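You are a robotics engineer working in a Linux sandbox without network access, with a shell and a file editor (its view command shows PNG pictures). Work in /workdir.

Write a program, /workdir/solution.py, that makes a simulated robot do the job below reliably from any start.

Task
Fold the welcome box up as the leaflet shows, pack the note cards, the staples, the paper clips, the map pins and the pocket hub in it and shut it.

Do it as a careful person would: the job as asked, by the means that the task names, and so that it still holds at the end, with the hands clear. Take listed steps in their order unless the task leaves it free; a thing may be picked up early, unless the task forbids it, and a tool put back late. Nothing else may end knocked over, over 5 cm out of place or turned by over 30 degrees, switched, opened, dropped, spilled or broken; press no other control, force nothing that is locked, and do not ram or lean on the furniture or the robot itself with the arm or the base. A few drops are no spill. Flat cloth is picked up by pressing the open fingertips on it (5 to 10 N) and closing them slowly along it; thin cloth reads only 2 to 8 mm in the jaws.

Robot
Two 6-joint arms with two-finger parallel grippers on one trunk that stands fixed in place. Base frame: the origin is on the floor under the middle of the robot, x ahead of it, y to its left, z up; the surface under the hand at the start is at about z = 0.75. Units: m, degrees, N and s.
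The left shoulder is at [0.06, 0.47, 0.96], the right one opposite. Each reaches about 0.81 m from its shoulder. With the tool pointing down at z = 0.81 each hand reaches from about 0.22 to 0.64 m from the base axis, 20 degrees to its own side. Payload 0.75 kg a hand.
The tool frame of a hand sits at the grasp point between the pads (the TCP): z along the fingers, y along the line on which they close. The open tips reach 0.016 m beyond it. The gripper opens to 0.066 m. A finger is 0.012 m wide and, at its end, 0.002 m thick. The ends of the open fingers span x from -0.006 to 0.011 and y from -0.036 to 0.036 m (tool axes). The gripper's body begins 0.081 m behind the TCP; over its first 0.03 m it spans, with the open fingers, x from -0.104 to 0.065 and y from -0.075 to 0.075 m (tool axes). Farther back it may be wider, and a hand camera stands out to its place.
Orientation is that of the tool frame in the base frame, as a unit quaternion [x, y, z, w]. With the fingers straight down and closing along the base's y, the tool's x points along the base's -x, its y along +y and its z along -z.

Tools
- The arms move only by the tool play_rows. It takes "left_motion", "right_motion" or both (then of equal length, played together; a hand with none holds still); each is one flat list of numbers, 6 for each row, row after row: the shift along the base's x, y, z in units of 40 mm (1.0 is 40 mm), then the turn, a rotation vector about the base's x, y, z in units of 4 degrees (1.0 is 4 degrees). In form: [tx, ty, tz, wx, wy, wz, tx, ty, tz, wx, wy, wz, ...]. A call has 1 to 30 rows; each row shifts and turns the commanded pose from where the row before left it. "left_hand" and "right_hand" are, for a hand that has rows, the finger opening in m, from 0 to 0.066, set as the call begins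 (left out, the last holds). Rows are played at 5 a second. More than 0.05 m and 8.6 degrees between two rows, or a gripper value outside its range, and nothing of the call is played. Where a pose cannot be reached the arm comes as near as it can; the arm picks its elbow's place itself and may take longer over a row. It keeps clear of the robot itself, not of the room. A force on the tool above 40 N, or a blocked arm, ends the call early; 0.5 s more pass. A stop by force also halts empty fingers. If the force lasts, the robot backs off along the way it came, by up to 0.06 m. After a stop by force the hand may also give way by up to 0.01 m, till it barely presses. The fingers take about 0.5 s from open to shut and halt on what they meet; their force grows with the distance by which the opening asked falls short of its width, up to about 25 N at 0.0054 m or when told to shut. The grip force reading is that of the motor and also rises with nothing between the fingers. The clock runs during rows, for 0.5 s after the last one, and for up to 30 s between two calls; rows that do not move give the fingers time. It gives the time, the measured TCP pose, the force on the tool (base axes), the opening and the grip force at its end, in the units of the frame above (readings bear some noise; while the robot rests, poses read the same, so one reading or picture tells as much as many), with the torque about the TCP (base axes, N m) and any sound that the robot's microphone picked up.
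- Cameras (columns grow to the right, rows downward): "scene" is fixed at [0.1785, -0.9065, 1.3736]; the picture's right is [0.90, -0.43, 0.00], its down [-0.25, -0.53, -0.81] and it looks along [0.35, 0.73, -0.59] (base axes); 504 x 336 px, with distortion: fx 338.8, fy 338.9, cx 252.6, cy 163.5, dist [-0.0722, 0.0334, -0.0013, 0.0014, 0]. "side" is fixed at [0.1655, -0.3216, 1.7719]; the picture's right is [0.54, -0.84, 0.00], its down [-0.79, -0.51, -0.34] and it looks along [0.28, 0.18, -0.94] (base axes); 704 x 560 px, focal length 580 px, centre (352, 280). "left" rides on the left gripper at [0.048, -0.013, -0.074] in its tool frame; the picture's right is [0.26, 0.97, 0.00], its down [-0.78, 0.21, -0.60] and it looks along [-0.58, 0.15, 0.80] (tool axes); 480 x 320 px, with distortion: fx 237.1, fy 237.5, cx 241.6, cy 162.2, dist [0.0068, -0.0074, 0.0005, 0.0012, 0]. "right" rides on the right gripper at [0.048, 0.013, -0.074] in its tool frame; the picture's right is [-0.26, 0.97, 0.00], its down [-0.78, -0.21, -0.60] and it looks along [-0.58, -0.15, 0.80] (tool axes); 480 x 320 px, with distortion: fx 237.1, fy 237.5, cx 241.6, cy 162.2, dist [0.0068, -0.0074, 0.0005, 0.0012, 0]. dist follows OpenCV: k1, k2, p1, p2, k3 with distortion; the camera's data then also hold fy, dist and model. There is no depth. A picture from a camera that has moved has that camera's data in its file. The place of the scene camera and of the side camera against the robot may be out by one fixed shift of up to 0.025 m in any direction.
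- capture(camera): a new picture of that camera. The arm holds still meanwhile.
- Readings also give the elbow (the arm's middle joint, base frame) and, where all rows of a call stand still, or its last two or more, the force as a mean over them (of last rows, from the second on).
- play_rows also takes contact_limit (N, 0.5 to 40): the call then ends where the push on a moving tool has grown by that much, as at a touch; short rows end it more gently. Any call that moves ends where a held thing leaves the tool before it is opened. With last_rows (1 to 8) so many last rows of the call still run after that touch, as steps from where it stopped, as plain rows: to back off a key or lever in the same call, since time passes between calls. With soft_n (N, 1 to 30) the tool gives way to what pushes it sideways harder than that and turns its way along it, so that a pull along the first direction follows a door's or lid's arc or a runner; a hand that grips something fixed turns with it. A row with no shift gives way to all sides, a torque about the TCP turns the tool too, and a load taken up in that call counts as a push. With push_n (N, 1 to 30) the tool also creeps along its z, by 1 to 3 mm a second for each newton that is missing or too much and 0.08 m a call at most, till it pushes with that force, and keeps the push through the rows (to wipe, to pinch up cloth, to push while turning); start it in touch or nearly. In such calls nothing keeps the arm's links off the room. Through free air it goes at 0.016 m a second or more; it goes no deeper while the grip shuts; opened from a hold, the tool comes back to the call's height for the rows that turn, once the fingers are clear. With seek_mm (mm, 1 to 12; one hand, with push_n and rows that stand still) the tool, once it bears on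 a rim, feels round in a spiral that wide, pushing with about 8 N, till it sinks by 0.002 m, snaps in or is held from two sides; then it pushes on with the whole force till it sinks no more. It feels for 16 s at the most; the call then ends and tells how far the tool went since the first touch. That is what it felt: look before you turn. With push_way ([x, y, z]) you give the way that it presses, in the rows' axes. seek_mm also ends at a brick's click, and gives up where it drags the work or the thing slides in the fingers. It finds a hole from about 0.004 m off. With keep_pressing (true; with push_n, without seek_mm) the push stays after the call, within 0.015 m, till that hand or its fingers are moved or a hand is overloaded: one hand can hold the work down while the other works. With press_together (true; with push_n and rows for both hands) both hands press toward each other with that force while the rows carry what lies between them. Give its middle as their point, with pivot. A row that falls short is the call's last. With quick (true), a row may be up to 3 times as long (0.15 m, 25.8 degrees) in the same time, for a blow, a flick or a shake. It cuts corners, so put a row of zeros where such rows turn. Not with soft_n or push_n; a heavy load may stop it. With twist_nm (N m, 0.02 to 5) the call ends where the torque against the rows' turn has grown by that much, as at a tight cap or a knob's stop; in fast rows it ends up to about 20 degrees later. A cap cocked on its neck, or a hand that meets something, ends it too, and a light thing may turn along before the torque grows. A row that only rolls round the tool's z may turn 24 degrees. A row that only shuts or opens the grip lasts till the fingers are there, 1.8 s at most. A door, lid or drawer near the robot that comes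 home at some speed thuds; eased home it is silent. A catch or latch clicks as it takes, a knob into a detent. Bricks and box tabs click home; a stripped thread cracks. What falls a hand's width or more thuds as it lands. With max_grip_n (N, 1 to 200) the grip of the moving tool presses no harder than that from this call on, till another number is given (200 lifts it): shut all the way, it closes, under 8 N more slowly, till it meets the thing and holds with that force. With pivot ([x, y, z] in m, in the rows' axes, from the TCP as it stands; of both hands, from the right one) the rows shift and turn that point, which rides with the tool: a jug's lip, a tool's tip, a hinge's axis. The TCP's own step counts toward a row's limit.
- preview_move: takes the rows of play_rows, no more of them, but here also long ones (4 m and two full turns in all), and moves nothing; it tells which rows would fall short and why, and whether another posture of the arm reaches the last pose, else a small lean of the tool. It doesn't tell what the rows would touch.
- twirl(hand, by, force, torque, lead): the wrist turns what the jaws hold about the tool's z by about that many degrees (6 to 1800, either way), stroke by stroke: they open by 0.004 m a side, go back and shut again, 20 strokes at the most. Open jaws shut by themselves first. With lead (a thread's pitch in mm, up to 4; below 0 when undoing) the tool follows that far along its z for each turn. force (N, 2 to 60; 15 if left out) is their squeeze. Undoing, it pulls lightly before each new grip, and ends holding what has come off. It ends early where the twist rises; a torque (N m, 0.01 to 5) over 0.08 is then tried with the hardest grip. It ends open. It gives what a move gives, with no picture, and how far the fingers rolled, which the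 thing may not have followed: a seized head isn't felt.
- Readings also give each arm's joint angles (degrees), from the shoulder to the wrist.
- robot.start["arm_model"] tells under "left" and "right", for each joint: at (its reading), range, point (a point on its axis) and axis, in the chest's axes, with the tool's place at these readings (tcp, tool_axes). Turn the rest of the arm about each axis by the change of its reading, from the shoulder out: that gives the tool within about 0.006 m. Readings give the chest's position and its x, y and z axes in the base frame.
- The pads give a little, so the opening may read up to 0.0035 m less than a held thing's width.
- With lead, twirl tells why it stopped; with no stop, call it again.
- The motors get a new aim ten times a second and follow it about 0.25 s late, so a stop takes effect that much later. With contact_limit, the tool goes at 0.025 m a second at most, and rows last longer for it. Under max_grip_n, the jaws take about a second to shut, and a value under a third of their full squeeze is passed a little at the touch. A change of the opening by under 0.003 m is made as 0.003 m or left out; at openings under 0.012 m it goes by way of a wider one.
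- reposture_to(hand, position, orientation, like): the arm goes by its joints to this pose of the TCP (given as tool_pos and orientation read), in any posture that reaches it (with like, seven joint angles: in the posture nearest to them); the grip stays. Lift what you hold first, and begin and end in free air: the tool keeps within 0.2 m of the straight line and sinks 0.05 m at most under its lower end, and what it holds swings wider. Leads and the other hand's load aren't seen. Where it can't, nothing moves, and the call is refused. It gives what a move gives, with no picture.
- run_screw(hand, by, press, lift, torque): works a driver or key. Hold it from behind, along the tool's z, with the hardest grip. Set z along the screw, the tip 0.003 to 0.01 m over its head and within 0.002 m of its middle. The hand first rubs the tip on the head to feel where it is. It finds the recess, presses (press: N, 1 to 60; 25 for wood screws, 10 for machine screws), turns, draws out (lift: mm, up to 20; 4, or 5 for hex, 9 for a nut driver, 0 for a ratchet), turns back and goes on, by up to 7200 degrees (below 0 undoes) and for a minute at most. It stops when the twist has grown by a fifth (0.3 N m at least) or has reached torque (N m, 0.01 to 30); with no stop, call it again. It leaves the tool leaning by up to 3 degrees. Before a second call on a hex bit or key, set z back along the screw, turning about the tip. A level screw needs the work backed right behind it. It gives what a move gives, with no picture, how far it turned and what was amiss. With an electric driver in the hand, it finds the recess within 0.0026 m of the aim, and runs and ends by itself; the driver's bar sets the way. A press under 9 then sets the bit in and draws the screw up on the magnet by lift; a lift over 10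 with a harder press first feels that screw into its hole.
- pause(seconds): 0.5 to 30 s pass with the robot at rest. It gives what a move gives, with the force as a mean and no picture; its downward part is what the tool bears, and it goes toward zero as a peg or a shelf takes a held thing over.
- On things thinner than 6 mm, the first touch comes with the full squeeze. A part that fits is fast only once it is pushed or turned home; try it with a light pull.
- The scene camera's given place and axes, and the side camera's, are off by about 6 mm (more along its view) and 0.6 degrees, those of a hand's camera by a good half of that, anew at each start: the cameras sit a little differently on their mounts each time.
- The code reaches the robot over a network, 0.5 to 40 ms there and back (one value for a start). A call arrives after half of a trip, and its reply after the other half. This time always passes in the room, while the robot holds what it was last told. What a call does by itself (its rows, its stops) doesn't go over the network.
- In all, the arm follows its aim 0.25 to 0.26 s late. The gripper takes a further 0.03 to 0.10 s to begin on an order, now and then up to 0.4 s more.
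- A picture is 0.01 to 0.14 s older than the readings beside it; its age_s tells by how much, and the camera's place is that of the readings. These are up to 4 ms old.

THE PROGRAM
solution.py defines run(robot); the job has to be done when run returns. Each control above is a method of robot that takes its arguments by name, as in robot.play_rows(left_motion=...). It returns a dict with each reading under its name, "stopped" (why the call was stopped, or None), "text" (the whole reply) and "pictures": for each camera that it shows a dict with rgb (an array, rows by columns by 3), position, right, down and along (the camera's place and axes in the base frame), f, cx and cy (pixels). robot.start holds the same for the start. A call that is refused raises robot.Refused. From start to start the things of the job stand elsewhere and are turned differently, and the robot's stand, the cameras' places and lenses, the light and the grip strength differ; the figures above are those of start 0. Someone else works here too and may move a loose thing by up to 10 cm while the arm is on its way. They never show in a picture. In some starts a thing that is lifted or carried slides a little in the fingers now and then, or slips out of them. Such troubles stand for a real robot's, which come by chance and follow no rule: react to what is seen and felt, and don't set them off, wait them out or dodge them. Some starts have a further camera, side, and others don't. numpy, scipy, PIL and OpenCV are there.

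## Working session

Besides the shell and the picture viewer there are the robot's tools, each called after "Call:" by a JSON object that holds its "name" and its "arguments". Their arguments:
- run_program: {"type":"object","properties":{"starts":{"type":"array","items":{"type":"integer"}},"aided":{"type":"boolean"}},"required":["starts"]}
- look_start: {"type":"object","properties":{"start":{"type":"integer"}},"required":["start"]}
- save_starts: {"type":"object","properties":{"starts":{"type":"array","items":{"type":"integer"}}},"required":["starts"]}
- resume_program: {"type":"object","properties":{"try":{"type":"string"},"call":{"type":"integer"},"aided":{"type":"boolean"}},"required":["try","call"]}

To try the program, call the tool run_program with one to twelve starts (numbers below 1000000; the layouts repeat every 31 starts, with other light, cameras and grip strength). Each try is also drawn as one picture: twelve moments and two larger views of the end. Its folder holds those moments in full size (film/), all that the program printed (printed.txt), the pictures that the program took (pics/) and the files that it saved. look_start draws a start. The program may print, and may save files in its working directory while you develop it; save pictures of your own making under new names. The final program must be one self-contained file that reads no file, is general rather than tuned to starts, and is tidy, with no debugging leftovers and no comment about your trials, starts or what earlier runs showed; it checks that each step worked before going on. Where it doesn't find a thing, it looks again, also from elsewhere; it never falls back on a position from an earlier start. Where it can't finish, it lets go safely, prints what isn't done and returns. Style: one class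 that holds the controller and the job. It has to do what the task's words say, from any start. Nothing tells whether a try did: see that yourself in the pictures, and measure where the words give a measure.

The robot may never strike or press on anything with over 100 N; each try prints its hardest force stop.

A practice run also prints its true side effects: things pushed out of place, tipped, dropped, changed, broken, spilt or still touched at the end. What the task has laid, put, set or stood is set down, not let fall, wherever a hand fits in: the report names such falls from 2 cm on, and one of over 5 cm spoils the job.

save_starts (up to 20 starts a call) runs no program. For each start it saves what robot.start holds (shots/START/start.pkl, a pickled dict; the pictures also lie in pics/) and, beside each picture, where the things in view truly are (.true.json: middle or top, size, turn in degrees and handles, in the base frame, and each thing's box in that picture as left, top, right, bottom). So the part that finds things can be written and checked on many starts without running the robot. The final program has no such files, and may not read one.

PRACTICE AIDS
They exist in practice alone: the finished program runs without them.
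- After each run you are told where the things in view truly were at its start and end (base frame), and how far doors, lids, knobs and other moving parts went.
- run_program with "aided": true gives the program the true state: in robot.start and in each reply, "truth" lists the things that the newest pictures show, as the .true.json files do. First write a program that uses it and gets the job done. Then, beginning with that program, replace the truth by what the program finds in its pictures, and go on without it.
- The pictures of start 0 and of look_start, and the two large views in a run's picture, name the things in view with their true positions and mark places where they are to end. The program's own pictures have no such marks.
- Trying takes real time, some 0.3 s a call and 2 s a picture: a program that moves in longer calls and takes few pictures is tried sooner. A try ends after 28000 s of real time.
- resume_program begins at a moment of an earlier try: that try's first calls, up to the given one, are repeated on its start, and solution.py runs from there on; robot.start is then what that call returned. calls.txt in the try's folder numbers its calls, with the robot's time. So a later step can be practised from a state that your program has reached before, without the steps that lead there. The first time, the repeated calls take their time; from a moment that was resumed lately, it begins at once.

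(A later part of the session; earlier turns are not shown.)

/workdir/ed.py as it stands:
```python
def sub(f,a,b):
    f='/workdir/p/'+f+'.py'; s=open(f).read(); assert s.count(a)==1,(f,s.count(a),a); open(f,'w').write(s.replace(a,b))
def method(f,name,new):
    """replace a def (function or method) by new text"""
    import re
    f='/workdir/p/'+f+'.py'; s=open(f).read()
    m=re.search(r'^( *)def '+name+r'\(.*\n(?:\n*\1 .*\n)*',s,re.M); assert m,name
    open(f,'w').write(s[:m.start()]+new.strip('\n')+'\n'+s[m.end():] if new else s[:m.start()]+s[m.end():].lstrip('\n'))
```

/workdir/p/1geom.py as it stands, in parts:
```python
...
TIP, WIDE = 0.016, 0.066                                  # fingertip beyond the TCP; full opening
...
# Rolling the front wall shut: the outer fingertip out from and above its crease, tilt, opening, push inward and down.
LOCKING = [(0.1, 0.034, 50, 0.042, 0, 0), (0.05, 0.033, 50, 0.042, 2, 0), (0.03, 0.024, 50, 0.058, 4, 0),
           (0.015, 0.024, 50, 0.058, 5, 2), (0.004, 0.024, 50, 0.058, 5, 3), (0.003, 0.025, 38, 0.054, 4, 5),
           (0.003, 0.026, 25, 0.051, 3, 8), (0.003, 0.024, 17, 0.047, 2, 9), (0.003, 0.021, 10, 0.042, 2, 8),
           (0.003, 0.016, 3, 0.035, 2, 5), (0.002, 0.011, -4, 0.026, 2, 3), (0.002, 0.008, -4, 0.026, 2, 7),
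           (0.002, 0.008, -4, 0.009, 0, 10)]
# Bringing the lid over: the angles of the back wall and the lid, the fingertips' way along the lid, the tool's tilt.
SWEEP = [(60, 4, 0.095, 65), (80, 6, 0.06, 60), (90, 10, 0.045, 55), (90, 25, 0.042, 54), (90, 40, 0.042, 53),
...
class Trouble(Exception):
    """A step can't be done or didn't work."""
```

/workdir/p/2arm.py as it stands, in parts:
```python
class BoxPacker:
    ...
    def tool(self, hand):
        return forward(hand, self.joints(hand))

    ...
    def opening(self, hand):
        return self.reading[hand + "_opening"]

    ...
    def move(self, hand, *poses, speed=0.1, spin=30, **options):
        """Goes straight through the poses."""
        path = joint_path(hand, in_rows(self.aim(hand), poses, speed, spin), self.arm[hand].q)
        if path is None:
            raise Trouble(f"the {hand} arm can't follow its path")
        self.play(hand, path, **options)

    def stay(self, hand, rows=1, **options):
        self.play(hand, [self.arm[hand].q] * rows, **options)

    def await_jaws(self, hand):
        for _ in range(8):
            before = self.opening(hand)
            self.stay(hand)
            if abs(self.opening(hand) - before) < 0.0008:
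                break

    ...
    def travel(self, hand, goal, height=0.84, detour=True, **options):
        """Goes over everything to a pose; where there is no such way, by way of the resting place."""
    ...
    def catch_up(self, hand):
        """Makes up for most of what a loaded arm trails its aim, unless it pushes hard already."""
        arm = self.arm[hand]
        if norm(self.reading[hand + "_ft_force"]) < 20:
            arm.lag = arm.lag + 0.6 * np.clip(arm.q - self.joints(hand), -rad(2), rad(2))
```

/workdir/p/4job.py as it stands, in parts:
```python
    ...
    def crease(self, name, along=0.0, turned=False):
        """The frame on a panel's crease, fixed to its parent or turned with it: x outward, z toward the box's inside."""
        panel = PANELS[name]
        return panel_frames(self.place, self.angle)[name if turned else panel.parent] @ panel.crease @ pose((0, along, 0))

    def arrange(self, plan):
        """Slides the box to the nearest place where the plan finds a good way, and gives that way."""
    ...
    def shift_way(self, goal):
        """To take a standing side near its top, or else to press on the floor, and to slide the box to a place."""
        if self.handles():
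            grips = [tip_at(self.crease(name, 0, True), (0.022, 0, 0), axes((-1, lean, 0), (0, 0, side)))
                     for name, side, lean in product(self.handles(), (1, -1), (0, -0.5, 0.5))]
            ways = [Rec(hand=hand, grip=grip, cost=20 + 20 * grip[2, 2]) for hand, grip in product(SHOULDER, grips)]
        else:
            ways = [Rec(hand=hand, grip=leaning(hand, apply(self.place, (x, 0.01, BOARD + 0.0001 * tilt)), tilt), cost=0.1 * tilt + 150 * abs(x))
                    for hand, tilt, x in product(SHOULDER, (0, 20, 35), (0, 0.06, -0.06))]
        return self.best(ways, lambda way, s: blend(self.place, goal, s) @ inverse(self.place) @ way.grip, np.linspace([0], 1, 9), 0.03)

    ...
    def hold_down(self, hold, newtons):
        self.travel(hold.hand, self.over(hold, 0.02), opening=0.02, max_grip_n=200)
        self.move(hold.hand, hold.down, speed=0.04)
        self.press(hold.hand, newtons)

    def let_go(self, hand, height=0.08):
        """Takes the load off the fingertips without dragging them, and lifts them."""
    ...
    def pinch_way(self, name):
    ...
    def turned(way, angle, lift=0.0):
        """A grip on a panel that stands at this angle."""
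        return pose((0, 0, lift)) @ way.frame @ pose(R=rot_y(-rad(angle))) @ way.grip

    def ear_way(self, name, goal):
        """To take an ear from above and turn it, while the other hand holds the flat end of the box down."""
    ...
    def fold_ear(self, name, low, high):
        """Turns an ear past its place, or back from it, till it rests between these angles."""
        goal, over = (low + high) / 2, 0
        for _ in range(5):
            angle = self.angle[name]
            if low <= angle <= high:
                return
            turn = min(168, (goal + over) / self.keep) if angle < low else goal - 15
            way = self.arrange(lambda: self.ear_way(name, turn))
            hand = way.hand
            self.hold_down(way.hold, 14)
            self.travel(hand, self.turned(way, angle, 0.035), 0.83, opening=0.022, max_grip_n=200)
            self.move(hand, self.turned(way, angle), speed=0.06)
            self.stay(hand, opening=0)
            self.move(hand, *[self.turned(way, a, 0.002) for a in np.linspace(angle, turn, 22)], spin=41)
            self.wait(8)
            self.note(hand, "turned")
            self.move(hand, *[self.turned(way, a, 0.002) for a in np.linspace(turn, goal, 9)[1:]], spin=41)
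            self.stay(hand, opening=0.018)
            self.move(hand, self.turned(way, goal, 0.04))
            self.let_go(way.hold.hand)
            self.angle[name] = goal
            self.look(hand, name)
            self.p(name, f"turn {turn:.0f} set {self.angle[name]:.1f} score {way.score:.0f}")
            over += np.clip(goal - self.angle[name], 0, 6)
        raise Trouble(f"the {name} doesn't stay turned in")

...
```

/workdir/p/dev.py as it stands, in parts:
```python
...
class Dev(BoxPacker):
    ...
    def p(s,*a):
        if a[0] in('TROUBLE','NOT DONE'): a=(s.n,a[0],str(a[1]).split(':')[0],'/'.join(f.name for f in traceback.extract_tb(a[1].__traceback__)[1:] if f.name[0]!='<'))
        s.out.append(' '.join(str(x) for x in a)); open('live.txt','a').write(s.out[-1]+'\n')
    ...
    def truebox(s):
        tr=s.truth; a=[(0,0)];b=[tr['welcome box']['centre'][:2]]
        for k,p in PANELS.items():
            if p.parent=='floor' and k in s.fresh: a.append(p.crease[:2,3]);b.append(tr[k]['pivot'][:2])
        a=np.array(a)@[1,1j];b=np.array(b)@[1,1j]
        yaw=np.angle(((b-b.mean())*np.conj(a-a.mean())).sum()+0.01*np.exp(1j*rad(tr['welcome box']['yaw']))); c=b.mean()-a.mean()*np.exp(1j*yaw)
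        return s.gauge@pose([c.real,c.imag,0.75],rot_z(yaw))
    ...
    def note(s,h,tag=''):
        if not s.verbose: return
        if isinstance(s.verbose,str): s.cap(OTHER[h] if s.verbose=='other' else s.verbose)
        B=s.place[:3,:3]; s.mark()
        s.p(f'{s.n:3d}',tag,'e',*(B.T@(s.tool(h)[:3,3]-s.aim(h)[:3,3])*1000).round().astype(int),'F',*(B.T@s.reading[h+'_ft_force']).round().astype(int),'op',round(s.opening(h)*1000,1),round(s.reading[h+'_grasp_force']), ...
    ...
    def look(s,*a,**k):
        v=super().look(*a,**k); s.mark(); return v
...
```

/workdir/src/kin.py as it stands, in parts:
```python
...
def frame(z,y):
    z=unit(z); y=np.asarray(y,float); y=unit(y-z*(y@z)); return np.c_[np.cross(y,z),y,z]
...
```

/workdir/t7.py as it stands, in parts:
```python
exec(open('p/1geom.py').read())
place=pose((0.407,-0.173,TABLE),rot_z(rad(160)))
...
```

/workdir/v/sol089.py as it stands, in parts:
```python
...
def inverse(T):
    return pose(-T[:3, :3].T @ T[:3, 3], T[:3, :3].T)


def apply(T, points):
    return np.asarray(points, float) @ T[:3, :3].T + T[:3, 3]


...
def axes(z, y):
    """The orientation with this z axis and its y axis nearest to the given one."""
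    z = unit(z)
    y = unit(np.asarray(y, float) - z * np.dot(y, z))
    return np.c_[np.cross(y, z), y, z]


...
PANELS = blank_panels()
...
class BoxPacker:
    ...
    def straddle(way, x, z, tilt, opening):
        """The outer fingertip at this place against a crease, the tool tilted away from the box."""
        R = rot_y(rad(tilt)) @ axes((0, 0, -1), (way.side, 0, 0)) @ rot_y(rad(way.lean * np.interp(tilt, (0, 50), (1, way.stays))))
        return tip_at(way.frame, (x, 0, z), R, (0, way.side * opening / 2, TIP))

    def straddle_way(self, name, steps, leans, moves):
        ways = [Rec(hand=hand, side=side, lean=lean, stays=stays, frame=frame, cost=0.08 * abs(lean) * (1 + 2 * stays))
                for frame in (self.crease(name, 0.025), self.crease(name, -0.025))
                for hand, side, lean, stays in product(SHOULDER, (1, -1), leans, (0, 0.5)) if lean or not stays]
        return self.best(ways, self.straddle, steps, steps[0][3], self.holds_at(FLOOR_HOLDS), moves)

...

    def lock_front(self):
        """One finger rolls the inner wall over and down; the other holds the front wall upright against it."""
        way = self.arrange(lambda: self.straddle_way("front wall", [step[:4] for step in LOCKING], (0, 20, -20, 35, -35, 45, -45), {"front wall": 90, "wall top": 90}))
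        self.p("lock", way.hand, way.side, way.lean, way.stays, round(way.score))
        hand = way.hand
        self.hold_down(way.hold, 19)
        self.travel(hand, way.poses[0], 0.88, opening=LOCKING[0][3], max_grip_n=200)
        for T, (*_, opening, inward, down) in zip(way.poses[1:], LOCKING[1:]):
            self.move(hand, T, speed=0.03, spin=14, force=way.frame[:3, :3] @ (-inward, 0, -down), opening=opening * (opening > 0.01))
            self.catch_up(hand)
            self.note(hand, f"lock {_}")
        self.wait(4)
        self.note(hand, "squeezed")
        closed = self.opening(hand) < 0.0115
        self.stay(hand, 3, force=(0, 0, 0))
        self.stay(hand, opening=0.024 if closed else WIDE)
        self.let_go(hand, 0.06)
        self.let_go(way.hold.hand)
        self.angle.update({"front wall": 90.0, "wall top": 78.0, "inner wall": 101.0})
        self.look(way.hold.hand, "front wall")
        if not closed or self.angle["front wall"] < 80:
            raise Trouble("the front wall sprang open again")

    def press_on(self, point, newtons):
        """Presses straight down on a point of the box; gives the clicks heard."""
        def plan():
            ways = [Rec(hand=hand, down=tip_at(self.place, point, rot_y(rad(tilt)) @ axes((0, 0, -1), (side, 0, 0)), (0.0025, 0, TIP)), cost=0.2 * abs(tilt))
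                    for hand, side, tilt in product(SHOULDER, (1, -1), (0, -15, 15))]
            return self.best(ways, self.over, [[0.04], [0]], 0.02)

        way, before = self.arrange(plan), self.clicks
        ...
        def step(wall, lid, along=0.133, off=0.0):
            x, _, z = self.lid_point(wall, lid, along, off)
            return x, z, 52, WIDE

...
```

View /workdir/v/a.png

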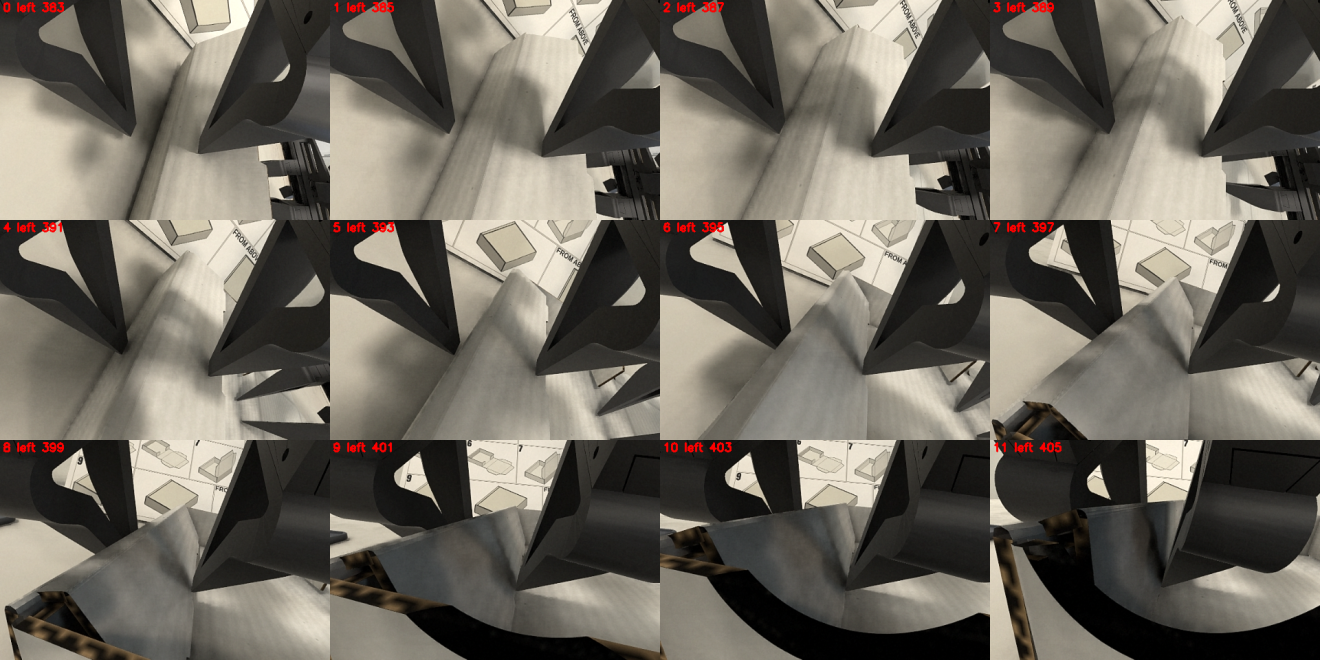

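```bash
cd /workdir && python3 - <<'E'
from ed import *
import re
s=open('p/1geom.py').read()
a=s[s.index('LOCKING = ['):s.index('# Bringing the lid over')]
sub('1geom',a,'''LOCKING = [(0.1, 0.025, 50, 0.042, 0, 0), (0.066, 0.025, 50, 0.042, 1, 0), (0.042, 0.035, 50, 0.042, 2, 0),
           (0.0144, 0.036, 50, 0.042, 5, 2), (0.008, 0.031, 50, 0.042, 6, 7), (0.004, 0.023, 50, 0.042, 4, 9),
           (0.003, 0.019, 45, 0.04, 3, 10), (0.003, 0.021, 32, 0.044, 7, 10), (0.003, 0.024, 17, 0.047, 6, 9),
           (0.003, 0.021, 10, 0.042, 2, 8), (0.003, 0.016, 3, 0.035, 2, 5), (0.002, 0.011, -4, 0.026, 2, 3),
           (0.002, 0.008, -4, 0.026, 2, 7), (0.002, 0.008, -4, 0.009, 0, 10)]
''')
E
./mk
```

```text
(no output)
```

Call:
{"name": "resume_program", "arguments": {"try": "089_start37", "call": 373, "aided": true}}

```text
start 37: the program ran to its end; ended at 929 s after 45 calls; force stops 0; side effects: none; picture: runs/095_start37/film.png
truly, at the start (base frame, m): welcome box middle [0.338, -0.095, 0.751], turned -176.0 degrees; note cards middle [0.398, 0.166, 0.763], turned 179.0 degrees; welcome box inside top [0.338, -0.097, 0.753], turned -176.0 degrees; staples middle [0.432, 0.25, 0.762], turned -96.0 degrees; paper clips middle [0.366, 0.252, 0.764], turned -91.0 degrees; map pins middle [0.444, 0.346, 0.764], turned -98.0 degrees; pocket hub middle [0.376, 0.349, 0.762], turned -92.0 degrees; welcome box front wall middle [0.331, 0.01, 0.751], turned to -0.0 degrees (shut 90.0, open 0.0); welcome box wall top middle [0.329, 0.037, 0.751], turned to -0.0 degrees (shut 90.0, open 0.0); welcome box inner wall middle [0.327, 0.064, 0.751], turned to -0.0 degrees (shut 90.0, open 0.0); welcome box left front ear middle [0.456, 0.02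, 0.751], turned to -0.0 degrees (shut 90.0, open 0.0); welcome box left side middle [0.464, -0.087, 0.751], turned to 0.0 degrees (shut 90.0, open 0.0); welcome box right front ear middle [0.206, 0.003, 0.751], turned to -0.0 degrees (shut 90.0, open 0.0); welcome box right side middle [0.213, -0.104, 0.751], turned to 0.0 degrees (shut 90.0, open 0.0); welcome box back wall middle [0.346, -0.201, 0.751], turned to -0.0 degrees (shut 90.0, open 0.0); goods tray middle [0.405, 0.264, 0.754], turned 176.0 degrees
truly, at the end (base frame, m): welcome box middle [0.389, -0.13, 0.752], turned 166.0 degrees; note cards middle [0.398, 0.166, 0.763], turned 179.0 degrees; welcome box inside top [0.389, -0.131, 0.753], turned 166.0 degrees; staples middle [0.432, 0.25, 0.762], turned -96.0 degrees; paper clips middle [0.366, 0.252, 0.764], turned -91.0 degrees; map pins middle [0.444, 0.346, 0.764], turned -98.0 degrees; pocket hub middle [0.376, 0.349, 0.762], turned -92.0 degrees; welcome box inner wall middle [0.411, -0.044, 0.804], turned to 64.2 degrees (shut 90.0, open 0.0); welcome box wall top middle [0.417, -0.022, 0.793], turned to 45.2 degrees (shut 90.0, open 0.0); welcome box right front ear middle [0.338, -0.034, 0.776], turned to 87.6 degrees (shut 90.0, open 0.0); welcome box front wall middle [0.413, -0.036, 0.771], turned to 51.9 degrees (shut 90.0, open 0.0); welcome box back wall middle [0.363, -0.232, 0.752], turned to 0.0 degrees (shut 90.0, open 0.0); welcome box left back ear middle [0.443, -0.224, 0.776], turned to 91.0 degrees (shut 90.0, open 0.0); welcome box right back ear middle [0.297, -0.186, 0.776], turned to 90.5 degrees (shut 90.0, open 0.0); welcome box right side middle [0.29, -0.104, 0.776], turned to 88.6 degrees (shut 90.0, open 0.0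); welcome box left front ear middle [0.48, -0.071, 0.776], turned to 88.0 degrees (shut 90.0, open 0.0)
truly, parts that move: welcome box front wall turns from 90 (shut) to 0 (open) degrees: -0 at the start, -0 to 91.6 on the way, 51.9 at the end; welcome box wall top turns from 90 (shut) to 0 (open) degrees: -0 at the start, -0 to 80.1 on the way, 45.2 at the end; welcome box inner wall turns from 90 (shut) to 0 (open) degrees: -0 at the start, -0 to 110.8 on the way, 64.2 at the end; welcome box left front ear turns from 90 (shut) to 0 (open) degrees: -0 at the start, -0 to 98.5 on the way, 88 at the end; welcome box left side turns from 90 (shut) to 0 (open) degrees: 0 at the start, 0 to 81.1 on the way, 81.1 at the end; welcome box right front ear turns from 90 (shut) to 0 (open) degrees: -0 at the start, -0 to 103.1 on the way, 87.6 at the end; welcome box right side turns from 90 (shut) to 0 (open) degrees: 0 at the start, 0 to 88.8 on the way, 88.6 at the end; welcome box back wall turns from 90 (shut) to 0 (open) degrees: -0 at the start, -0.1 to 1.5 on the way, 0 at the end
```

```bash
cd /workdir && ./o | cut -c1-150 | sed 's/@[0-9. -]*//'
```

```text
== 095_start37
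lock left 1 -35 0 -8
383 lock [0.066, 0.025, 50] e -4 -2 1 F 4 -3 1 op 41.9 0 fw=48
385 lock [0.042, 0.035, 50] e 0 2 1 F 4 -4 1 op 41.9 0 fw=70 wt=34
387 lock [0.0144, 0.036, 50] e 4 3 0 F 3 -6 1 op 41.7 0 fw=91 wt=39 iw=6 lfe=95 rfe=93
389 lock [0.008, 0.031, 50] e 5 1 -1 F 2 -5 5 op 42.4 0 wt=51 iw=9 lfe=98 rfe=97
391 lock [0.004, 0.023, 50] e 4 0 1 F 9 -9 12 op 43.1 2 iw=30 rfe=103
393 lock [0.003, 0.019, 45] e 1 0 2 F 4 -6 14 op 41.0 4 wt=49 iw=50 rfe=98
395 lock [0.003, 0.021, 32] e 1 -1 -10 F 1 -6 4 op 43.8 4 wt=61 iw=62 lfe=94 rfe=94 rs=86
397 lock [0.003, 0.024, 17] e 5 0 -7 F 1 -7 2 op 48.0 3 wt=64 iw=58
398 gave
401 lock [0.003, 0.021, 10] e 3 -1 -2 F 6 -8 6 op 40.8 2 wt=68 iw=64
403 lock [0.003, 0.016, 3] e 0 2 3 F 6 -9 5 op 36.2 3 wt=73 iw=68 lfe=92 rfe=92 rs=88
404 gave
406 lock [0.002, 0.011, -4] e -4 1 5 F 7 -9 6 op 27.4 4 wt=78 iw=78
407 gave
409 lock [0.002, 0.008, -4] e -5 0 1 F 1 -5 4 op 26.3 3 fw=88 wt=80 lfe=90 rfe=90
411 lock [0.002, 0.008, -4] e -5 0 0 F -7 9 7 op 8.7 21 fw=90 wt=69 iw=111
413 squeezed e -5 0 0 F -6 7 7 op 8.5 21 
418 end e 0 0 -1 F -1 0 -1 op 24.5 0 fw=52 wt=45 iw=64 lfe=88 rfe=88
real 76 cpu 1 sim 928.6 calls 418
```

```bash
cd /workdir; cat > p/x.py <<'E'
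STATE=('089_start37',296)
def job(d):
    d.verbose='side' if 'side' in d.robot.start['pictures'] else 'scene'
    pl=d.play
    def play(hand,path,*a,**k):
        if d.arm[hand].opening>0.001 and k.get('opening')!=0: return pl(hand,path,*a,**k)
        for i in range(0,len(path),4): pl(hand,path[i:i+4],*a,**k); d.note(hand,hand+str(apply(inverse(d.truebox()),d.tool(hand)[:3,3]).round(3)))
    d.play=play
    d.arrange(lambda:d.pinch_way('wall top'))
E
./mk; grep -B3 "MARK turning" runs/089_start37/out.txt
```

```text
278 look r  49 0.70 err 0.3 -0.4 0.0 @ 0.376 -0.197 170  ls=83
296 look r  95 0.85 err -2.0 0.9 -0.2 @ 0.378 -0.198 170  rfe=88 rs=84
right front ear turn 147 set 87.2 score -8
MARK turning the ears in 296 t 711.2
```

Call:
{"name": "resume_program", "arguments": {"try": "089_start37", "call": 296, "aided": true}}

```text
start 37: the program ran to its end; ended at 733 s after 15 calls; force stops 0; side effects: none; picture: runs/096_start37/film.png
truly, at the start (base frame, m): welcome box middle [0.338, -0.095, 0.751], turned -176.0 degrees; note cards middle [0.398, 0.166, 0.763], turned 179.0 degrees; welcome box inside top [0.338, -0.097, 0.753], turned -176.0 degrees; staples middle [0.432, 0.25, 0.762], turned -96.0 degrees; paper clips middle [0.366, 0.252, 0.764], turned -91.0 degrees; map pins middle [0.444, 0.346, 0.764], turned -98.0 degrees; pocket hub middle [0.376, 0.349, 0.762], turned -92.0 degrees; welcome box front wall middle [0.331, 0.01, 0.751], turned to -0.0 degrees (shut 90.0, open 0.0); welcome box wall top middle [0.329, 0.037, 0.751], turned to -0.0 degrees (shut 90.0, open 0.0); welcome box inner wall middle [0.327, 0.064, 0.751], turned to -0.0 degrees (shut 90.0, open 0.0); welcome box left front ear middle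 [0.456, 0.02, 0.751], turned to -0.0 degrees (shut 90.0, open 0.0); welcome box left side middle [0.464, -0.087, 0.751], turned to 0.0 degrees (shut 90.0, open 0.0); welcome box right front ear middle [0.206, 0.003, 0.751], turned to -0.0 degrees (shut 90.0, open 0.0); welcome box right side middle [0.213, -0.104, 0.751], turned to 0.0 degrees (shut 90.0, open 0.0); welcome box back wall middle [0.346, -0.201, 0.751], turned to -0.0 degrees (shut 90.0, open 0.0); goods tray middle [0.405, 0.264, 0.754], turned 176.0 degrees
truly, at the end (base frame, m): welcome box middle [0.404, -0.197, 0.752], turned 177.0 degrees; note cards middle [0.398, 0.166, 0.763], turned 179.0 degrees; welcome box inside top [0.404, -0.199, 0.753], turned 177.0 degrees; staples middle [0.432, 0.25, 0.762], turned -96.0 degrees; paper clips middle [0.366, 0.252, 0.764], turned -91.0 degrees; map pins middle [0.444, 0.346, 0.764], turned -98.0 degrees; pocket hub middle [0.376, 0.349, 0.762], turned -92.0 degrees; welcome box right front ear middle [0.333, -0.114, 0.779], turned to 87.6 degrees (shut 90.0, open 0.0); welcome box right side middle [0.301, -0.192, 0.776], turned to 83.8 degrees (shut 90.0, open 0.0); welcome box right back ear middle [0.324, -0.271, 0.778], turned to 90.8 degrees (shut 90.0, open 0.0); welcome box left front ear middle [0.484, -0.121, 0.779], turned to 88.0 degrees (shut 90.0, open 0.0); welcome box left side middle [0.509, -0.202, 0.775], turned to 81.7 degrees (shut 90.0, open 0.0); welcome box left back ear middle [0.479, -0.278, 0.779], turned to 91.4 degrees (shut 90.0, open 0.0); welcome box front wall middle [0.409, -0.091, 0.752], turned to 0.0 degrees (shut 90.0, open 0.0); welcome box back wall middle [0.399, -0.303, 0.752], turned to 0.0 degrees (shut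 90.0, open 0.0); welcome box wall top middle [0.411, -0.064, 0.752], turned to 0.5 degrees (shut 90.0, open 0.0)
truly, parts that move: welcome box front wall turns from 90 (shut) to 0 (open) degrees: -0 at the start, -4.3 to 0.2 on the way, 0 at the end; welcome box wall top turns from 90 (shut) to 0 (open) degrees: -0 at the start, -0.1 to 1.4 on the way, 0.5 at the end; welcome box inner wall turns from 90 (shut) to 0 (open) degrees: -0 at the start, -0 to 2.6 on the way, 0.5 at the end; welcome box left front ear turns from 90 (shut) to 0 (open) degrees: -0 at the start, -35 to 148.5 on the way, 88 at the end; welcome box left side turns from 90 (shut) to 0 (open) degrees: 0 at the start, 0 to 148.3 on the way, 81.7 at the end; welcome box right front ear turns from 90 (shut) to 0 (open) degrees: -0 at the start, -38 to 147.9 on the way, 87.6 at the end; welcome box right side turns from 90 (shut) to 0 (open) degrees: 0 at the start, 0 to 149.1 on the way, 83.8 at the end; welcome box back wall turns from 90 (shut) to 0 (open) degrees: -0 at the start, -1.1 to 0.2 on the way, 0 at the end
```

```bash
cd /workdir && ./o | cut -c1-150
```

```text
== 096_start37
shift to [ 0.408 -0.201] 178
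302 right[-0.107 -0. 0.038] e 0 0 -1 F 1 0 1 op 2.0 21 @.375 -.198 170 
304 right[-0.107 0. 0.039] e 0 1 0 F 4 3 0 op 2.0 21 @.39 -.197 174 ls=81
306 right[-0.107 -0. 0.038] e 1 2 -1 F 6 4 1 op 2.0 21 @.404 -.197 177 
308 right[-0.107 -0. 0.038] e 1 1 -1 F 6 5 0 op 24.0 0 @.404 -.197 177 
311 r @.404 -.197 177 
real 18 cpu 1 sim 733.2 calls 311
```

```bash
cd /workdir && cat > p/x.py <<'E'
STATE=('089_start37',296)
def job(d):
    d.verbose='right'; name='right front ear'
    d.shown=lambda k,t: k in (name,'right side')
    way=d.ear_way(name,100); hand=way.hand
    d.hold_down(way.hold,14)
    d.travel(hand, d.turned(way, 88, 0.035), 0.83, opening=0.022, max_grip_n=200)
    for side,turn,wait in ((93,88,0.5),(93,88,4),(90,80,6),(90,72,6),(90,95,6),(90,110,6)):
        now=d.truth[name]['now']
        d.angle['right side']=d.truth['right side']['now']; way.frame=d.crease(name)
        d.move(hand, d.turned(way, now), speed=0.06)
        d.stay(hand, opening=0)
        d.angle['right side']=side; way.frame=d.crease(name)
        d.move(hand, *[d.turned(way, a) for a in np.linspace(now, turn, 5)], spin=41)
        d.wait(wait); d.note(hand,f'held {side} {turn}')
        d.stay(hand, opening=0.03); d.note(hand,'free'); d.wait(10); d.note(hand,'later')
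E
./mk
```

```text
(no output)
```

Call:
{"name": "resume_program", "arguments": {"try": "089_start37", "call": 296, "aided": true}}

```text
start 37: the program ran to its end; ended at 845 s after 60 calls; force stops 0; side effects: kit box inner is still touched; kit box right front ear is still touched; picture: runs/097_start37/film.png
truly, at the start (base frame, m): welcome box middle [0.338, -0.095, 0.751], turned -176.0 degrees; note cards middle [0.398, 0.166, 0.763], turned 179.0 degrees; welcome box inside top [0.338, -0.097, 0.753], turned -176.0 degrees; staples middle [0.432, 0.25, 0.762], turned -96.0 degrees; paper clips middle [0.366, 0.252, 0.764], turned -91.0 degrees; map pins middle [0.444, 0.346, 0.764], turned -98.0 degrees; pocket hub middle [0.376, 0.349, 0.762], turned -92.0 degrees; welcome box front wall middle [0.331, 0.01, 0.751], turned to -0.0 degrees (shut 90.0, open 0.0); welcome box wall top middle [0.329, 0.037, 0.751], turned to -0.0 degrees (shut 90.0, open 0.0); welcome box inner wall middle [0.327, 0.064, 0.751], turned to -0.0 degrees (shut 90.0, open 0.0); welcome box left front ear middle [0.456, 0.02, 0.751], turned to -0.0 degrees (shut 90.0, open 0.0); welcome box left side middle [0.464, -0.087, 0.751], turned to 0.0 degrees (shut 90.0, open 0.0); welcome box right front ear middle [0.206, 0.003, 0.751], turned to -0.0 degrees (shut 90.0, open 0.0); welcome box right side middle [0.213, -0.104, 0.751], turned to 0.0 degrees (shut 90.0, open 0.0); welcome box back wall middle [0.346, -0.201, 0.751], turned to -0.0 degrees (shut 90.0, open 0.0); goods tray middle [0.405, 0.264, 0.754], turned 176.0 degrees
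truly, at the end (base frame, m): welcome box middle [0.378, -0.199, 0.752], turned 171.0 degrees; note cards middle [0.398, 0.166, 0.763], turned 179.0 degrees; welcome box inside top [0.378, -0.2, 0.753], turned 171.0 degrees; staples middle [0.432, 0.25, 0.762], turned -96.0 degrees; paper clips middle [0.366, 0.252, 0.764], turned -91.0 degrees; map pins middle [0.444, 0.346, 0.764], turned -98.0 degrees; pocket hub middle [0.376, 0.349, 0.762], turned -92.0 degrees; welcome box right front ear middle [0.319, -0.113, 0.776], turned to 95.9 degrees (shut 90.0, open 0.0); welcome box inner wall middle [0.405, -0.041, 0.751], turned to 0.4 degrees (shut 90.0, open 0.0); welcome box right side middle [0.278, -0.182, 0.776], turned to 89.1 degrees (shut 90.0, open 0.0); welcome box wall top middle [0.4, -0.067, 0.752], turned to 0.1 degrees (shut 90.0, open 0.0); welcome box front wall middle [0.396, -0.094, 0.752], turned to -0.6 degrees (shut 90.0, open 0.0); welcome box left front ear middle [0.466, -0.133, 0.779], turned to 87.9 degrees (shut 90.0, open 0.0); welcome box right back ear middle [0.292, -0.263, 0.776], turned to 90.8 degrees (shut 90.0, open 0.0); welcome box left side middle [0.481, -0.216, 0.776], turned to 82.9 degrees (shut 90.0, open 0.0); welcome box back wall middle [0.361, -0.303, 0.752], turned to 0.1 degrees (shut 90.0, open 0.0)
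truly, parts that move: welcome box front wall turns from 90 (shut) to 0 (open) degrees: -0 at the start, -1.1 to -0 on the way, -0.6 at the end; welcome box wall top turns from 90 (shut) to 0 (open) degrees: -0 at the start, -0.1 to 0.5 on the way, 0.1 at the end; welcome box inner wall turns from 90 (shut) to 0 (open) degrees: -0 at the start, -0 to 0.5 on the way, 0.4 at the end; welcome box left front ear turns from 90 (shut) to 0 (open) degrees: -0 at the start, -0 to 88 on the way, 87.9 at the end; welcome box left side turns from 90 (shut) to 0 (open) degrees: 0 at the start, 0 to 82.9 on the way, 82.9 at the end; welcome box right front ear turns from 90 (shut) to 0 (open) degrees: -0 at the start, -0 to 110.6 on the way, 95.9 at the end; welcome box right side turns from 90 (shut) to 0 (open) degrees: 0 at the start, 0 to 92 on the way, 89.1 at the end; welcome box back wall turns from 90 (shut) to 0 (open) degrees: -0 at the start, -0 to 0.2 on the way, 0.1 at the end
```

```bash
cd /workdir && ./o | cut -c1-150 | sed 's/@[0-9. -]*//'
```

```text
== 097_start37
307 held 93 88 e 1 -1 0 F 2 1 2 op 2.0 21 rfe=88 rs=92
309 free e 1 -1 0 F -1 2 1 op 30.0 0 rfe=88 rs=89
311 later e 1 -1 0 F 1 1 2 op 30.0 0 rfe=88 rs=89
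316 held 93 88 e -1 0 0 F 1 2 3 op 2.0 21 rfe=88 rs=92
318 free e -1 -1 0 F 0 1 2 op 30.0 0 rfe=88 rs=89
320 later e -1 -1 0 F 1 1 1 op 30.0 0 rfe=88 rs=89
325 held 90 80 e 0 0 -1 F -1 -4 1 op 2.0 21 rfe=80 rs=90
327 free e 1 0 -1 F 0 -5 -2 op 30.0 0 rfe=80 rs=89
329 later e 1 0 -1 F -2 -3 -2 op 30.0 0 rfe=80 rs=89
334 held 90 72 e 0 0 0 F -1 -3 0 op 2.0 21 rfe=72 rs=90
336 free e 1 0 -1 F -1 -3 -3 op 30.0 0 rfe=72 rs=89
338 later e 1 0 -1 F -1 -2 -2 op 30.0 0 rfe=72 rs=89
343 held 90 95 e 0 0 -1 F 0 3 1 op 2.0 21 rfe=95 rs=90
345 free e 0 0 -1 F 1 2 2 op 30.0 0 rfe=88 rs=89
347 later e 0 0 -1 F -1 2 0 op 30.0 0 rfe=88 rs=89
352 held 90 110 e 0 0 -1 F -1 2 0 op 2.0 21 rfe=111 rs=90
354 free e 0 0 -1 F 0 1 1 op 30.1 0 rfe=96 rs=89
356 later e 0 0 -1 F 1 0 0 op 30.1 0 rfe=96 rs=89
real 136 cpu 1 sim 845.3 calls 356
```

```bash
cd /workdir; python3 - <<'E'
from ed import *
sub('1geom','''(0.002, 0.011, -4, 0.026, 2, 3),
           (0.002, 0.008, -4, 0.026, 2, 7), (0.002, 0.008, -4, 0.009, 0, 10)]''','''(0.002, 0.012, 0, 0.026, 2, 3),
           (0.002, 0.011, 0, 0.026, 2, 6), (0.002, 0.011, 4, 0.009, 0, 7), (0.002, 0.01, -6, 0.009, 0, 11)]''')
sub('5front','''        self.wait(4)
        self.note(hand, "squeezed")
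        closed = self.opening(hand) < 0.0115
''','''            if opening < 0.01:
                self.wait(2)
                self.await_jaws(hand)
                self.note(hand, "squeezed")
        closed = self.opening(hand) < 0.0115
        self.move(hand, self.straddle(way, 0.002, 0.005, -4, 0.009), speed=0.006, force=(0, 0, -17), max_grip_n=9)
        self.wait(3)
        self.note(hand, "slid")
''')
sub('4job','''            self.stay(hand, opening=0.018)
''','''            self.angle[PANELS[name].parent] = 93.0        # this also sets the side upright again
            way.frame = self.crease(name)
            self.move(hand, self.turned(way, goal), speed=0.015)
            self.stay(hand, opening=0.018)
''')
sub('4job','''            self.angle[name] = goal
            self.look(hand, name)
''','''            self.angle.update({name: goal, PANELS[name].parent: 89.0})
            self.look(hand, name)
''')
sub('4job',"if angle < low else goal - 15","if angle < low else goal")
sub('4job',"axes((-1, lean, 0), (0, 0, side)))\n","axes((-1, lean, -0.1), (0, 0, side)))\n")
E
cat > p/x.py <<'E'
STATE=('089_start37',373)
def job(d):
    d.verbose='left'
    d.look=lambda *a:d.note('left','end')
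    d.lock_front()
E
./mk
```

```text
(no output)
```

Call:
{"name": "resume_program", "arguments": {"try": "089_start37", "call": 373, "aided": true}}

```text
start 37: the program ran to its end; ended at 937 s after 53 calls; force stops 0; side effects: none; picture: runs/098_start37/film.png
truly, at the start (base frame, m): welcome box middle [0.338, -0.095, 0.751], turned -176.0 degrees; note cards middle [0.398, 0.166, 0.763], turned 179.0 degrees; welcome box inside top [0.338, -0.097, 0.753], turned -176.0 degrees; staples middle [0.432, 0.25, 0.762], turned -96.0 degrees; paper clips middle [0.366, 0.252, 0.764], turned -91.0 degrees; map pins middle [0.444, 0.346, 0.764], turned -98.0 degrees; pocket hub middle [0.376, 0.349, 0.762], turned -92.0 degrees; welcome box front wall middle [0.331, 0.01, 0.751], turned to -0.0 degrees (shut 90.0, open 0.0); welcome box wall top middle [0.329, 0.037, 0.751], turned to -0.0 degrees (shut 90.0, open 0.0); welcome box inner wall middle [0.327, 0.064, 0.751], turned to -0.0 degrees (shut 90.0, open 0.0); welcome box left front ear middle [0.456, 0.02, 0.751], turned to -0.0 degrees (shut 90.0, open 0.0); welcome box left side middle [0.464, -0.087, 0.751], turned to 0.0 degrees (shut 90.0, open 0.0); welcome box right front ear middle [0.206, 0.003, 0.751], turned to -0.0 degrees (shut 90.0, open 0.0); welcome box right side middle [0.213, -0.104, 0.751], turned to 0.0 degrees (shut 90.0, open 0.0); welcome box back wall middle [0.346, -0.201, 0.751], turned to -0.0 degrees (shut 90.0, open 0.0); goods tray middle [0.405, 0.264, 0.754], turned 176.0 degrees
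truly, at the end (base frame, m): welcome box middle [0.389, -0.12, 0.751], turned 166.0 degrees; note cards middle [0.398, 0.166, 0.763], turned 179.0 degrees; welcome box inside top [0.388, -0.122, 0.753], turned 166.0 degrees; staples middle [0.432, 0.25, 0.762], turned -96.0 degrees; paper clips middle [0.366, 0.252, 0.764], turned -91.0 degrees; map pins middle [0.444, 0.346, 0.764], turned -98.0 degrees; pocket hub middle [0.376, 0.349, 0.762], turned -92.0 degrees; welcome box inner wall middle [0.41, -0.035, 0.804], turned to 54.7 degrees (shut 90.0, open 0.0); welcome box right front ear middle [0.337, -0.026, 0.776], turned to 87.7 degrees (shut 90.0, open 0.0); welcome box wall top middle [0.415, -0.013, 0.793], turned to 52.1 degrees (shut 90.0, open 0.0); welcome box front wall middle [0.412, -0.027, 0.771], turned to 51.9 degrees (shut 90.0, open 0.0); welcome box back wall middle [0.363, -0.223, 0.753], turned to 4.0 degrees (shut 90.0, open 0.0); welcome box left back ear middle [0.443, -0.214, 0.776], turned to 90.9 degrees (shut 90.0, open 0.0); welcome box right back ear middle [0.297, -0.178, 0.776], turned to 90.5 degrees (shut 90.0, open 0.0); welcome box right side middle [0.29, -0.096, 0.776], turned to 88.6 degrees (shut 90.0, open 0.0); welcome box left front ear middle [0.479, -0.061, 0.776], turned to 88.0 degrees (shut 90.0, open 0.0)
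truly, parts that move: welcome box front wall turns from 90 (shut) to 0 (open) degrees: -0 at the start, -0 to 91.6 on the way, 51.9 at the end; welcome box wall top turns from 90 (shut) to 0 (open) degrees: -0 at the start, -0 to 94.4 on the way, 52.1 at the end; welcome box inner wall turns from 90 (shut) to 0 (open) degrees: -0 at the start, -0 to 93.7 on the way, 54.7 at the end; welcome box left front ear turns from 90 (shut) to 0 (open) degrees: -0 at the start, -0 to 99 on the way, 88 at the end; welcome box left side turns from 90 (shut) to 0 (open) degrees: 0 at the start, 0 to 81.1 on the way, 81.1 at the end; welcome box right front ear turns from 90 (shut) to 0 (open) degrees: -0 at the start, -0 to 103.5 on the way, 87.7 at the end; welcome box right side turns from 90 (shut) to 0 (open) degrees: 0 at the start, 0 to 89.9 on the way, 88.6 at the end; welcome box back wall turns from 90 (shut) to 0 (open) degrees: -0 at the start, -0.1 to 20.5 on the way, 4 at the end
```

```bash
cd /workdir && ./o | cut -c1-150 | sed 's/@[0-9. -]*//' | tail -14
```

```text
401 lock [0.003, 0.021, 10] e 5 0 -2 F 6 -7 3 op 41.3 2 fw=87 wt=77 iw=56 lfe=89 rfe=89 rs=88
403 lock [0.003, 0.016, 3] e 2 2 4 F 10 -10 4 op 35.9 4 fw=91 wt=83 iw=58 lfe=92 rfe=92
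404 gave
406 lock [0.002, 0.012, 0] e -4 3 7 F 9 -12 7 op 27.7 6 wt=93 iw=59 lfe=90 rfe=90 rs=90
408 lock [0.002, 0.011, 0] e -4 2 6 F 2 -3 7 op 26.9 4 wt=94
410 lock [0.002, 0.011, 4] e -5 6 5 F -5 8 4 op 18.4 20 fw=89 wt=84 iw=80
413 squeezed e -5 5 5 F -8 11 4 op 17.0 18 wt=81 iw=86
415 lock [0.002, 0.01, -6] e -3 4 9 F -1 1 14 op 17.7 20 wt=79 iw=88
418 squeezed e -3 5 9 F -4 8 14 op 17.3 19 fw=90 wt=76 iw=92
421 slid e 0 4 3 F -7 11 17 op 18.2 8 fw=89 iw=94
426 end e 2 2 0 F 0 1 -3 op 66.0 0 fw=52 wt=52 iw=55 lfe=88 rfe=88 bw=4
EXC Trouble('the front wall sprang open again') job:1756 lock_front:1310
real 80 cpu 1 sim 936.5 calls 426
```

```bash
cd /workdir && python3 - <<'E'
from ed import *
s=open('p/1geom.py').read()
a=s[s.index('LOCKING = ['):s.index('# Bringing the lid over')]
sub('1geom',a,'''LOCKING = [(0.1, 0.025, 50, 0.042, 0, 0), (0.066, 0.025, 50, 0.042, 1, 0), (0.047, 0.029, 50, 0.05, 2, 0),
           (0.02, 0.029, 50, 0.05, 5, 2), (0.01, 0.027, 50, 0.046, 6, 6), (0.004, 0.023, 50, 0.042, 4, 8),
           (0.003, 0.019, 45, 0.042, 3, 9), (0.003, 0.021, 32, 0.046, 7, 9), (0.003, 0.024, 17, 0.046, 6, 9),
           (0.003, 0.021, 10, 0.042, 2, 8), (0.003, 0.016, 3, 0.035, 2, 7), (0.002, 0.009, -4, 0.029, 2, 10),
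           (0.002, 0.006, -7, 0.029, 1, 15), (0.002, 0.006, -7, 0.029, 1, 1), (0.002, 0.006, -7, 0.009, 0, 0)]
''')
method('5front','lock_front','''
    def lock_front(self):
        """One finger rolls the inner wall over and down; the other holds the front wall upright against it."""
        steps, leans = [step[:4] for step in LOCKING], (0, 20, -20, 35, -35, 45, -45)
        way = self.arrange(lambda: self.straddle_way("front wall", steps, leans, {"front wall": 90, "wall top": 90}))
        self.p("lock", way.hand, way.side, way.lean, way.stays, round(way.score))
        hand = way.hand
        self.hold_down(way.hold, 19)
        self.travel(hand, way.poses[0], 0.88, opening=LOCKING[0][3], max_grip_n=200)
        for T, (*_, opening, inward, down) in zip(way.poses[1:], LOCKING[1:]):
            self.move(hand, T, speed=0.03, spin=14, force=way.frame[:3, :3] @ (-inward, 0, -down), opening=opening * (opening > 0.01))
            self.catch_up(hand)
            self.note(hand, f"lock {_}")
        for tilt in (6, -7) * 4:                          # rocking the jaws works the tabs over the floor
            self.await_jaws(hand)
            self.note(hand, "squeezed")
            if tilt > 0 and self.opening(hand) < 0.0105:
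                break
            self.move(hand, self.straddle(way, 0.002, 0.006, tilt, self.opening(hand)), spin=14, force=(0, 0, 1))
        closed = self.opening(hand) < 0.0115
        self.stay(hand, 10, max_grip_n=9, force=(0, 0, 0))
        self.note(hand, "eased")
        self.stay(hand, opening=0.024 if closed else WIDE, max_grip_n=200)
        self.let_go(hand, 0.06)
        self.let_go(way.hold.hand)
        self.angle.update({"front wall": 90.0, "wall top": 78.0, "inner wall": 101.0})
        self.look(way.hold.hand, "front wall")
        if not closed or self.angle["front wall"] < 80:
            raise Trouble("the front wall sprang open again")
''')
E
./mk
```

```text
(no output)
```

Call:
{"name": "resume_program", "arguments": {"try": "089_start37", "call": 373, "aided": true}}

```text
start 37: the program ran to its end; ended at 937 s after 54 calls; force stops 0; side effects: none; picture: runs/099_start37/film.png
truly, at the start (base frame, m): welcome box middle [0.338, -0.095, 0.751], turned -176.0 degrees; note cards middle [0.398, 0.166, 0.763], turned 179.0 degrees; welcome box inside top [0.338, -0.097, 0.753], turned -176.0 degrees; staples middle [0.432, 0.25, 0.762], turned -96.0 degrees; paper clips middle [0.366, 0.252, 0.764], turned -91.0 degrees; map pins middle [0.444, 0.346, 0.764], turned -98.0 degrees; pocket hub middle [0.376, 0.349, 0.762], turned -92.0 degrees; welcome box front wall middle [0.331, 0.01, 0.751], turned to -0.0 degrees (shut 90.0, open 0.0); welcome box wall top middle [0.329, 0.037, 0.751], turned to -0.0 degrees (shut 90.0, open 0.0); welcome box inner wall middle [0.327, 0.064, 0.751], turned to -0.0 degrees (shut 90.0, open 0.0); welcome box left front ear middle [0.456, 0.02, 0.751], turned to -0.0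 degrees (shut 90.0, open 0.0); welcome box left side middle [0.464, -0.087, 0.751], turned to 0.0 degrees (shut 90.0, open 0.0); welcome box right front ear middle [0.206, 0.003, 0.751], turned to -0.0 degrees (shut 90.0, open 0.0); welcome box right side middle [0.213, -0.104, 0.751], turned to 0.0 degrees (shut 90.0, open 0.0); welcome box back wall middle [0.346, -0.201, 0.751], turned to -0.0 degrees (shut 90.0, open 0.0); goods tray middle [0.405, 0.264, 0.754], turned 176.0 degrees
truly, at the end (base frame, m): welcome box middle [0.386, -0.071, 0.752], turned 166.0 degrees; note cards middle [0.398, 0.166, 0.763], turned 179.0 degrees; welcome box inside top [0.386, -0.073, 0.753], turned 166.0 degrees; staples middle [0.432, 0.25, 0.762], turned -96.0 degrees; paper clips middle [0.366, 0.252, 0.764], turned -91.0 degrees; map pins middle [0.444, 0.346, 0.764], turned -98.0 degrees; pocket hub middle [0.376, 0.349, 0.762], turned -92.0 degrees; welcome box wall top middle [0.406, 0.005, 0.8], turned to 77.5 degrees (shut 90.0, open 0.0); welcome box inner wall middle [0.405, 0.001, 0.777], turned to 101.5 degrees (shut 90.0, open 0.0); welcome box front wall middle [0.407, 0.008, 0.776], turned to 89.5 degrees (shut 90.0, open 0.0); welcome box right front ear middle [0.335, 0.023, 0.776], turned to 89.6 degrees (shut 90.0, open 0.0); welcome box back wall middle [0.36, -0.174, 0.752], turned to 0.0 degrees (shut 90.0, open 0.0); welcome box left back ear middle [0.44, -0.165, 0.776], turned to 91.0 degrees (shut 90.0, open 0.0); welcome box right back ear middle [0.295, -0.128, 0.776], turned to 90.5 degrees (shut 90.0, open 0.0); welcome box left front ear middle [0.476, -0.013, 0.776], turned to 89.6 degrees (shut 90.0, open 0.0); welcome box right side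 middle [0.288, -0.046, 0.776], turned to 89.0 degrees (shut 90.0, open 0.0)
truly, parts that move: welcome box front wall turns from 90 (shut) to 0 (open) degrees: -0 at the start, -0 to 90.6 on the way, 89.5 at the end; welcome box wall top turns from 90 (shut) to 0 (open) degrees: -0 at the start, -0 to 98.5 on the way, 77.5 at the end; welcome box inner wall turns from 90 (shut) to 0 (open) degrees: -0 at the start, -0 to 109 on the way, 101.5 at the end; welcome box left front ear turns from 90 (shut) to 0 (open) degrees: -0 at the start, -0 to 98.1 on the way, 89.6 at the end; welcome box left side turns from 90 (shut) to 0 (open) degrees: 0 at the start, 0 to 81.1 on the way, 81.1 at the end; welcome box right front ear turns from 90 (shut) to 0 (open) degrees: -0 at the start, -0 to 90.1 on the way, 89.6 at the end; welcome box right side turns from 90 (shut) to 0 (open) degrees: 0 at the start, 0 to 90 on the way, 89 at the end; welcome box back wall turns from 90 (shut) to 0 (open) degrees: -0 at the start, -0.1 to 1.8 on the way, 0 at the end
```

```bash
cd /workdir && ./o | cut -c1-150 | sed 's/@[0-9. -]*//' | tail -18
```

```text
394 lock [0.047, 0.029, 50] e 1 2 -1 F 3 -3 1 op 49.8 0 fw=69 wt=33
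396 lock [0.02, 0.029, 50] e 4 7 1 F 2 -5 2 op 49.6 0 fw=90 wt=39 iw=6 lfe=95 rfe=90
398 lock [0.01, 0.027, 50] e 4 4 1 F 3 -5 4 op 45.8 0 wt=51 iw=9 lfe=97
400 lock [0.004, 0.023, 50] e 4 3 0 F 3 -2 8 op 43.0 3 wt=66 iw=13
402 lock [0.003, 0.019, 45] e 4 0 -8 F 0 0 7 op 42.9 2 wt=96 iw=14 lfe=94 rs=90
404 lock [0.003, 0.021, 32] e 7 3 -8 F 0 -2 2 op 46.1 1 lfe=92
406 lock [0.003, 0.024, 17] e 5 2 -1 F 5 -6 3 op 46.2 1 
408 lock [0.003, 0.021, 10] e 0 2 4 F 5 0 5 op 41.1 1 wt=98 iw=21 lfe=90
410 lock [0.003, 0.016, 3] e -5 2 9 F 6 -1 6 op 34.3 0 iw=36
412 lock [0.002, 0.009, -4] e -4 1 3 F 1 0 7 op 27.5 2 iw=58
414 lock [0.002, 0.006, -7] e -3 1 2 F 1 3 15 op 28.7 4 
416 lock [0.002, 0.006, -7] e -3 1 3 F 3 -1 2 op 26.7 16 wt=92 iw=67
418 lock [0.002, 0.006, -7] e -3 5 7 F -5 10 -3 op 15.9 15 tilt2 fw=89 wt=72 iw=100 bw=2
421 squeezed e -3 2 5 F -3 4 -1 op 9.1 21 tilt1 fw=90 iw=109
423 eased e -3 2 5 F -4 4 -2 op 9.5 9 tilt1
427 end e -1 0 1 F 0 0 -2 op 23.5 0 wt=78 iw=102 bw=0
real 74 cpu 3 sim 936.5 calls 427
```

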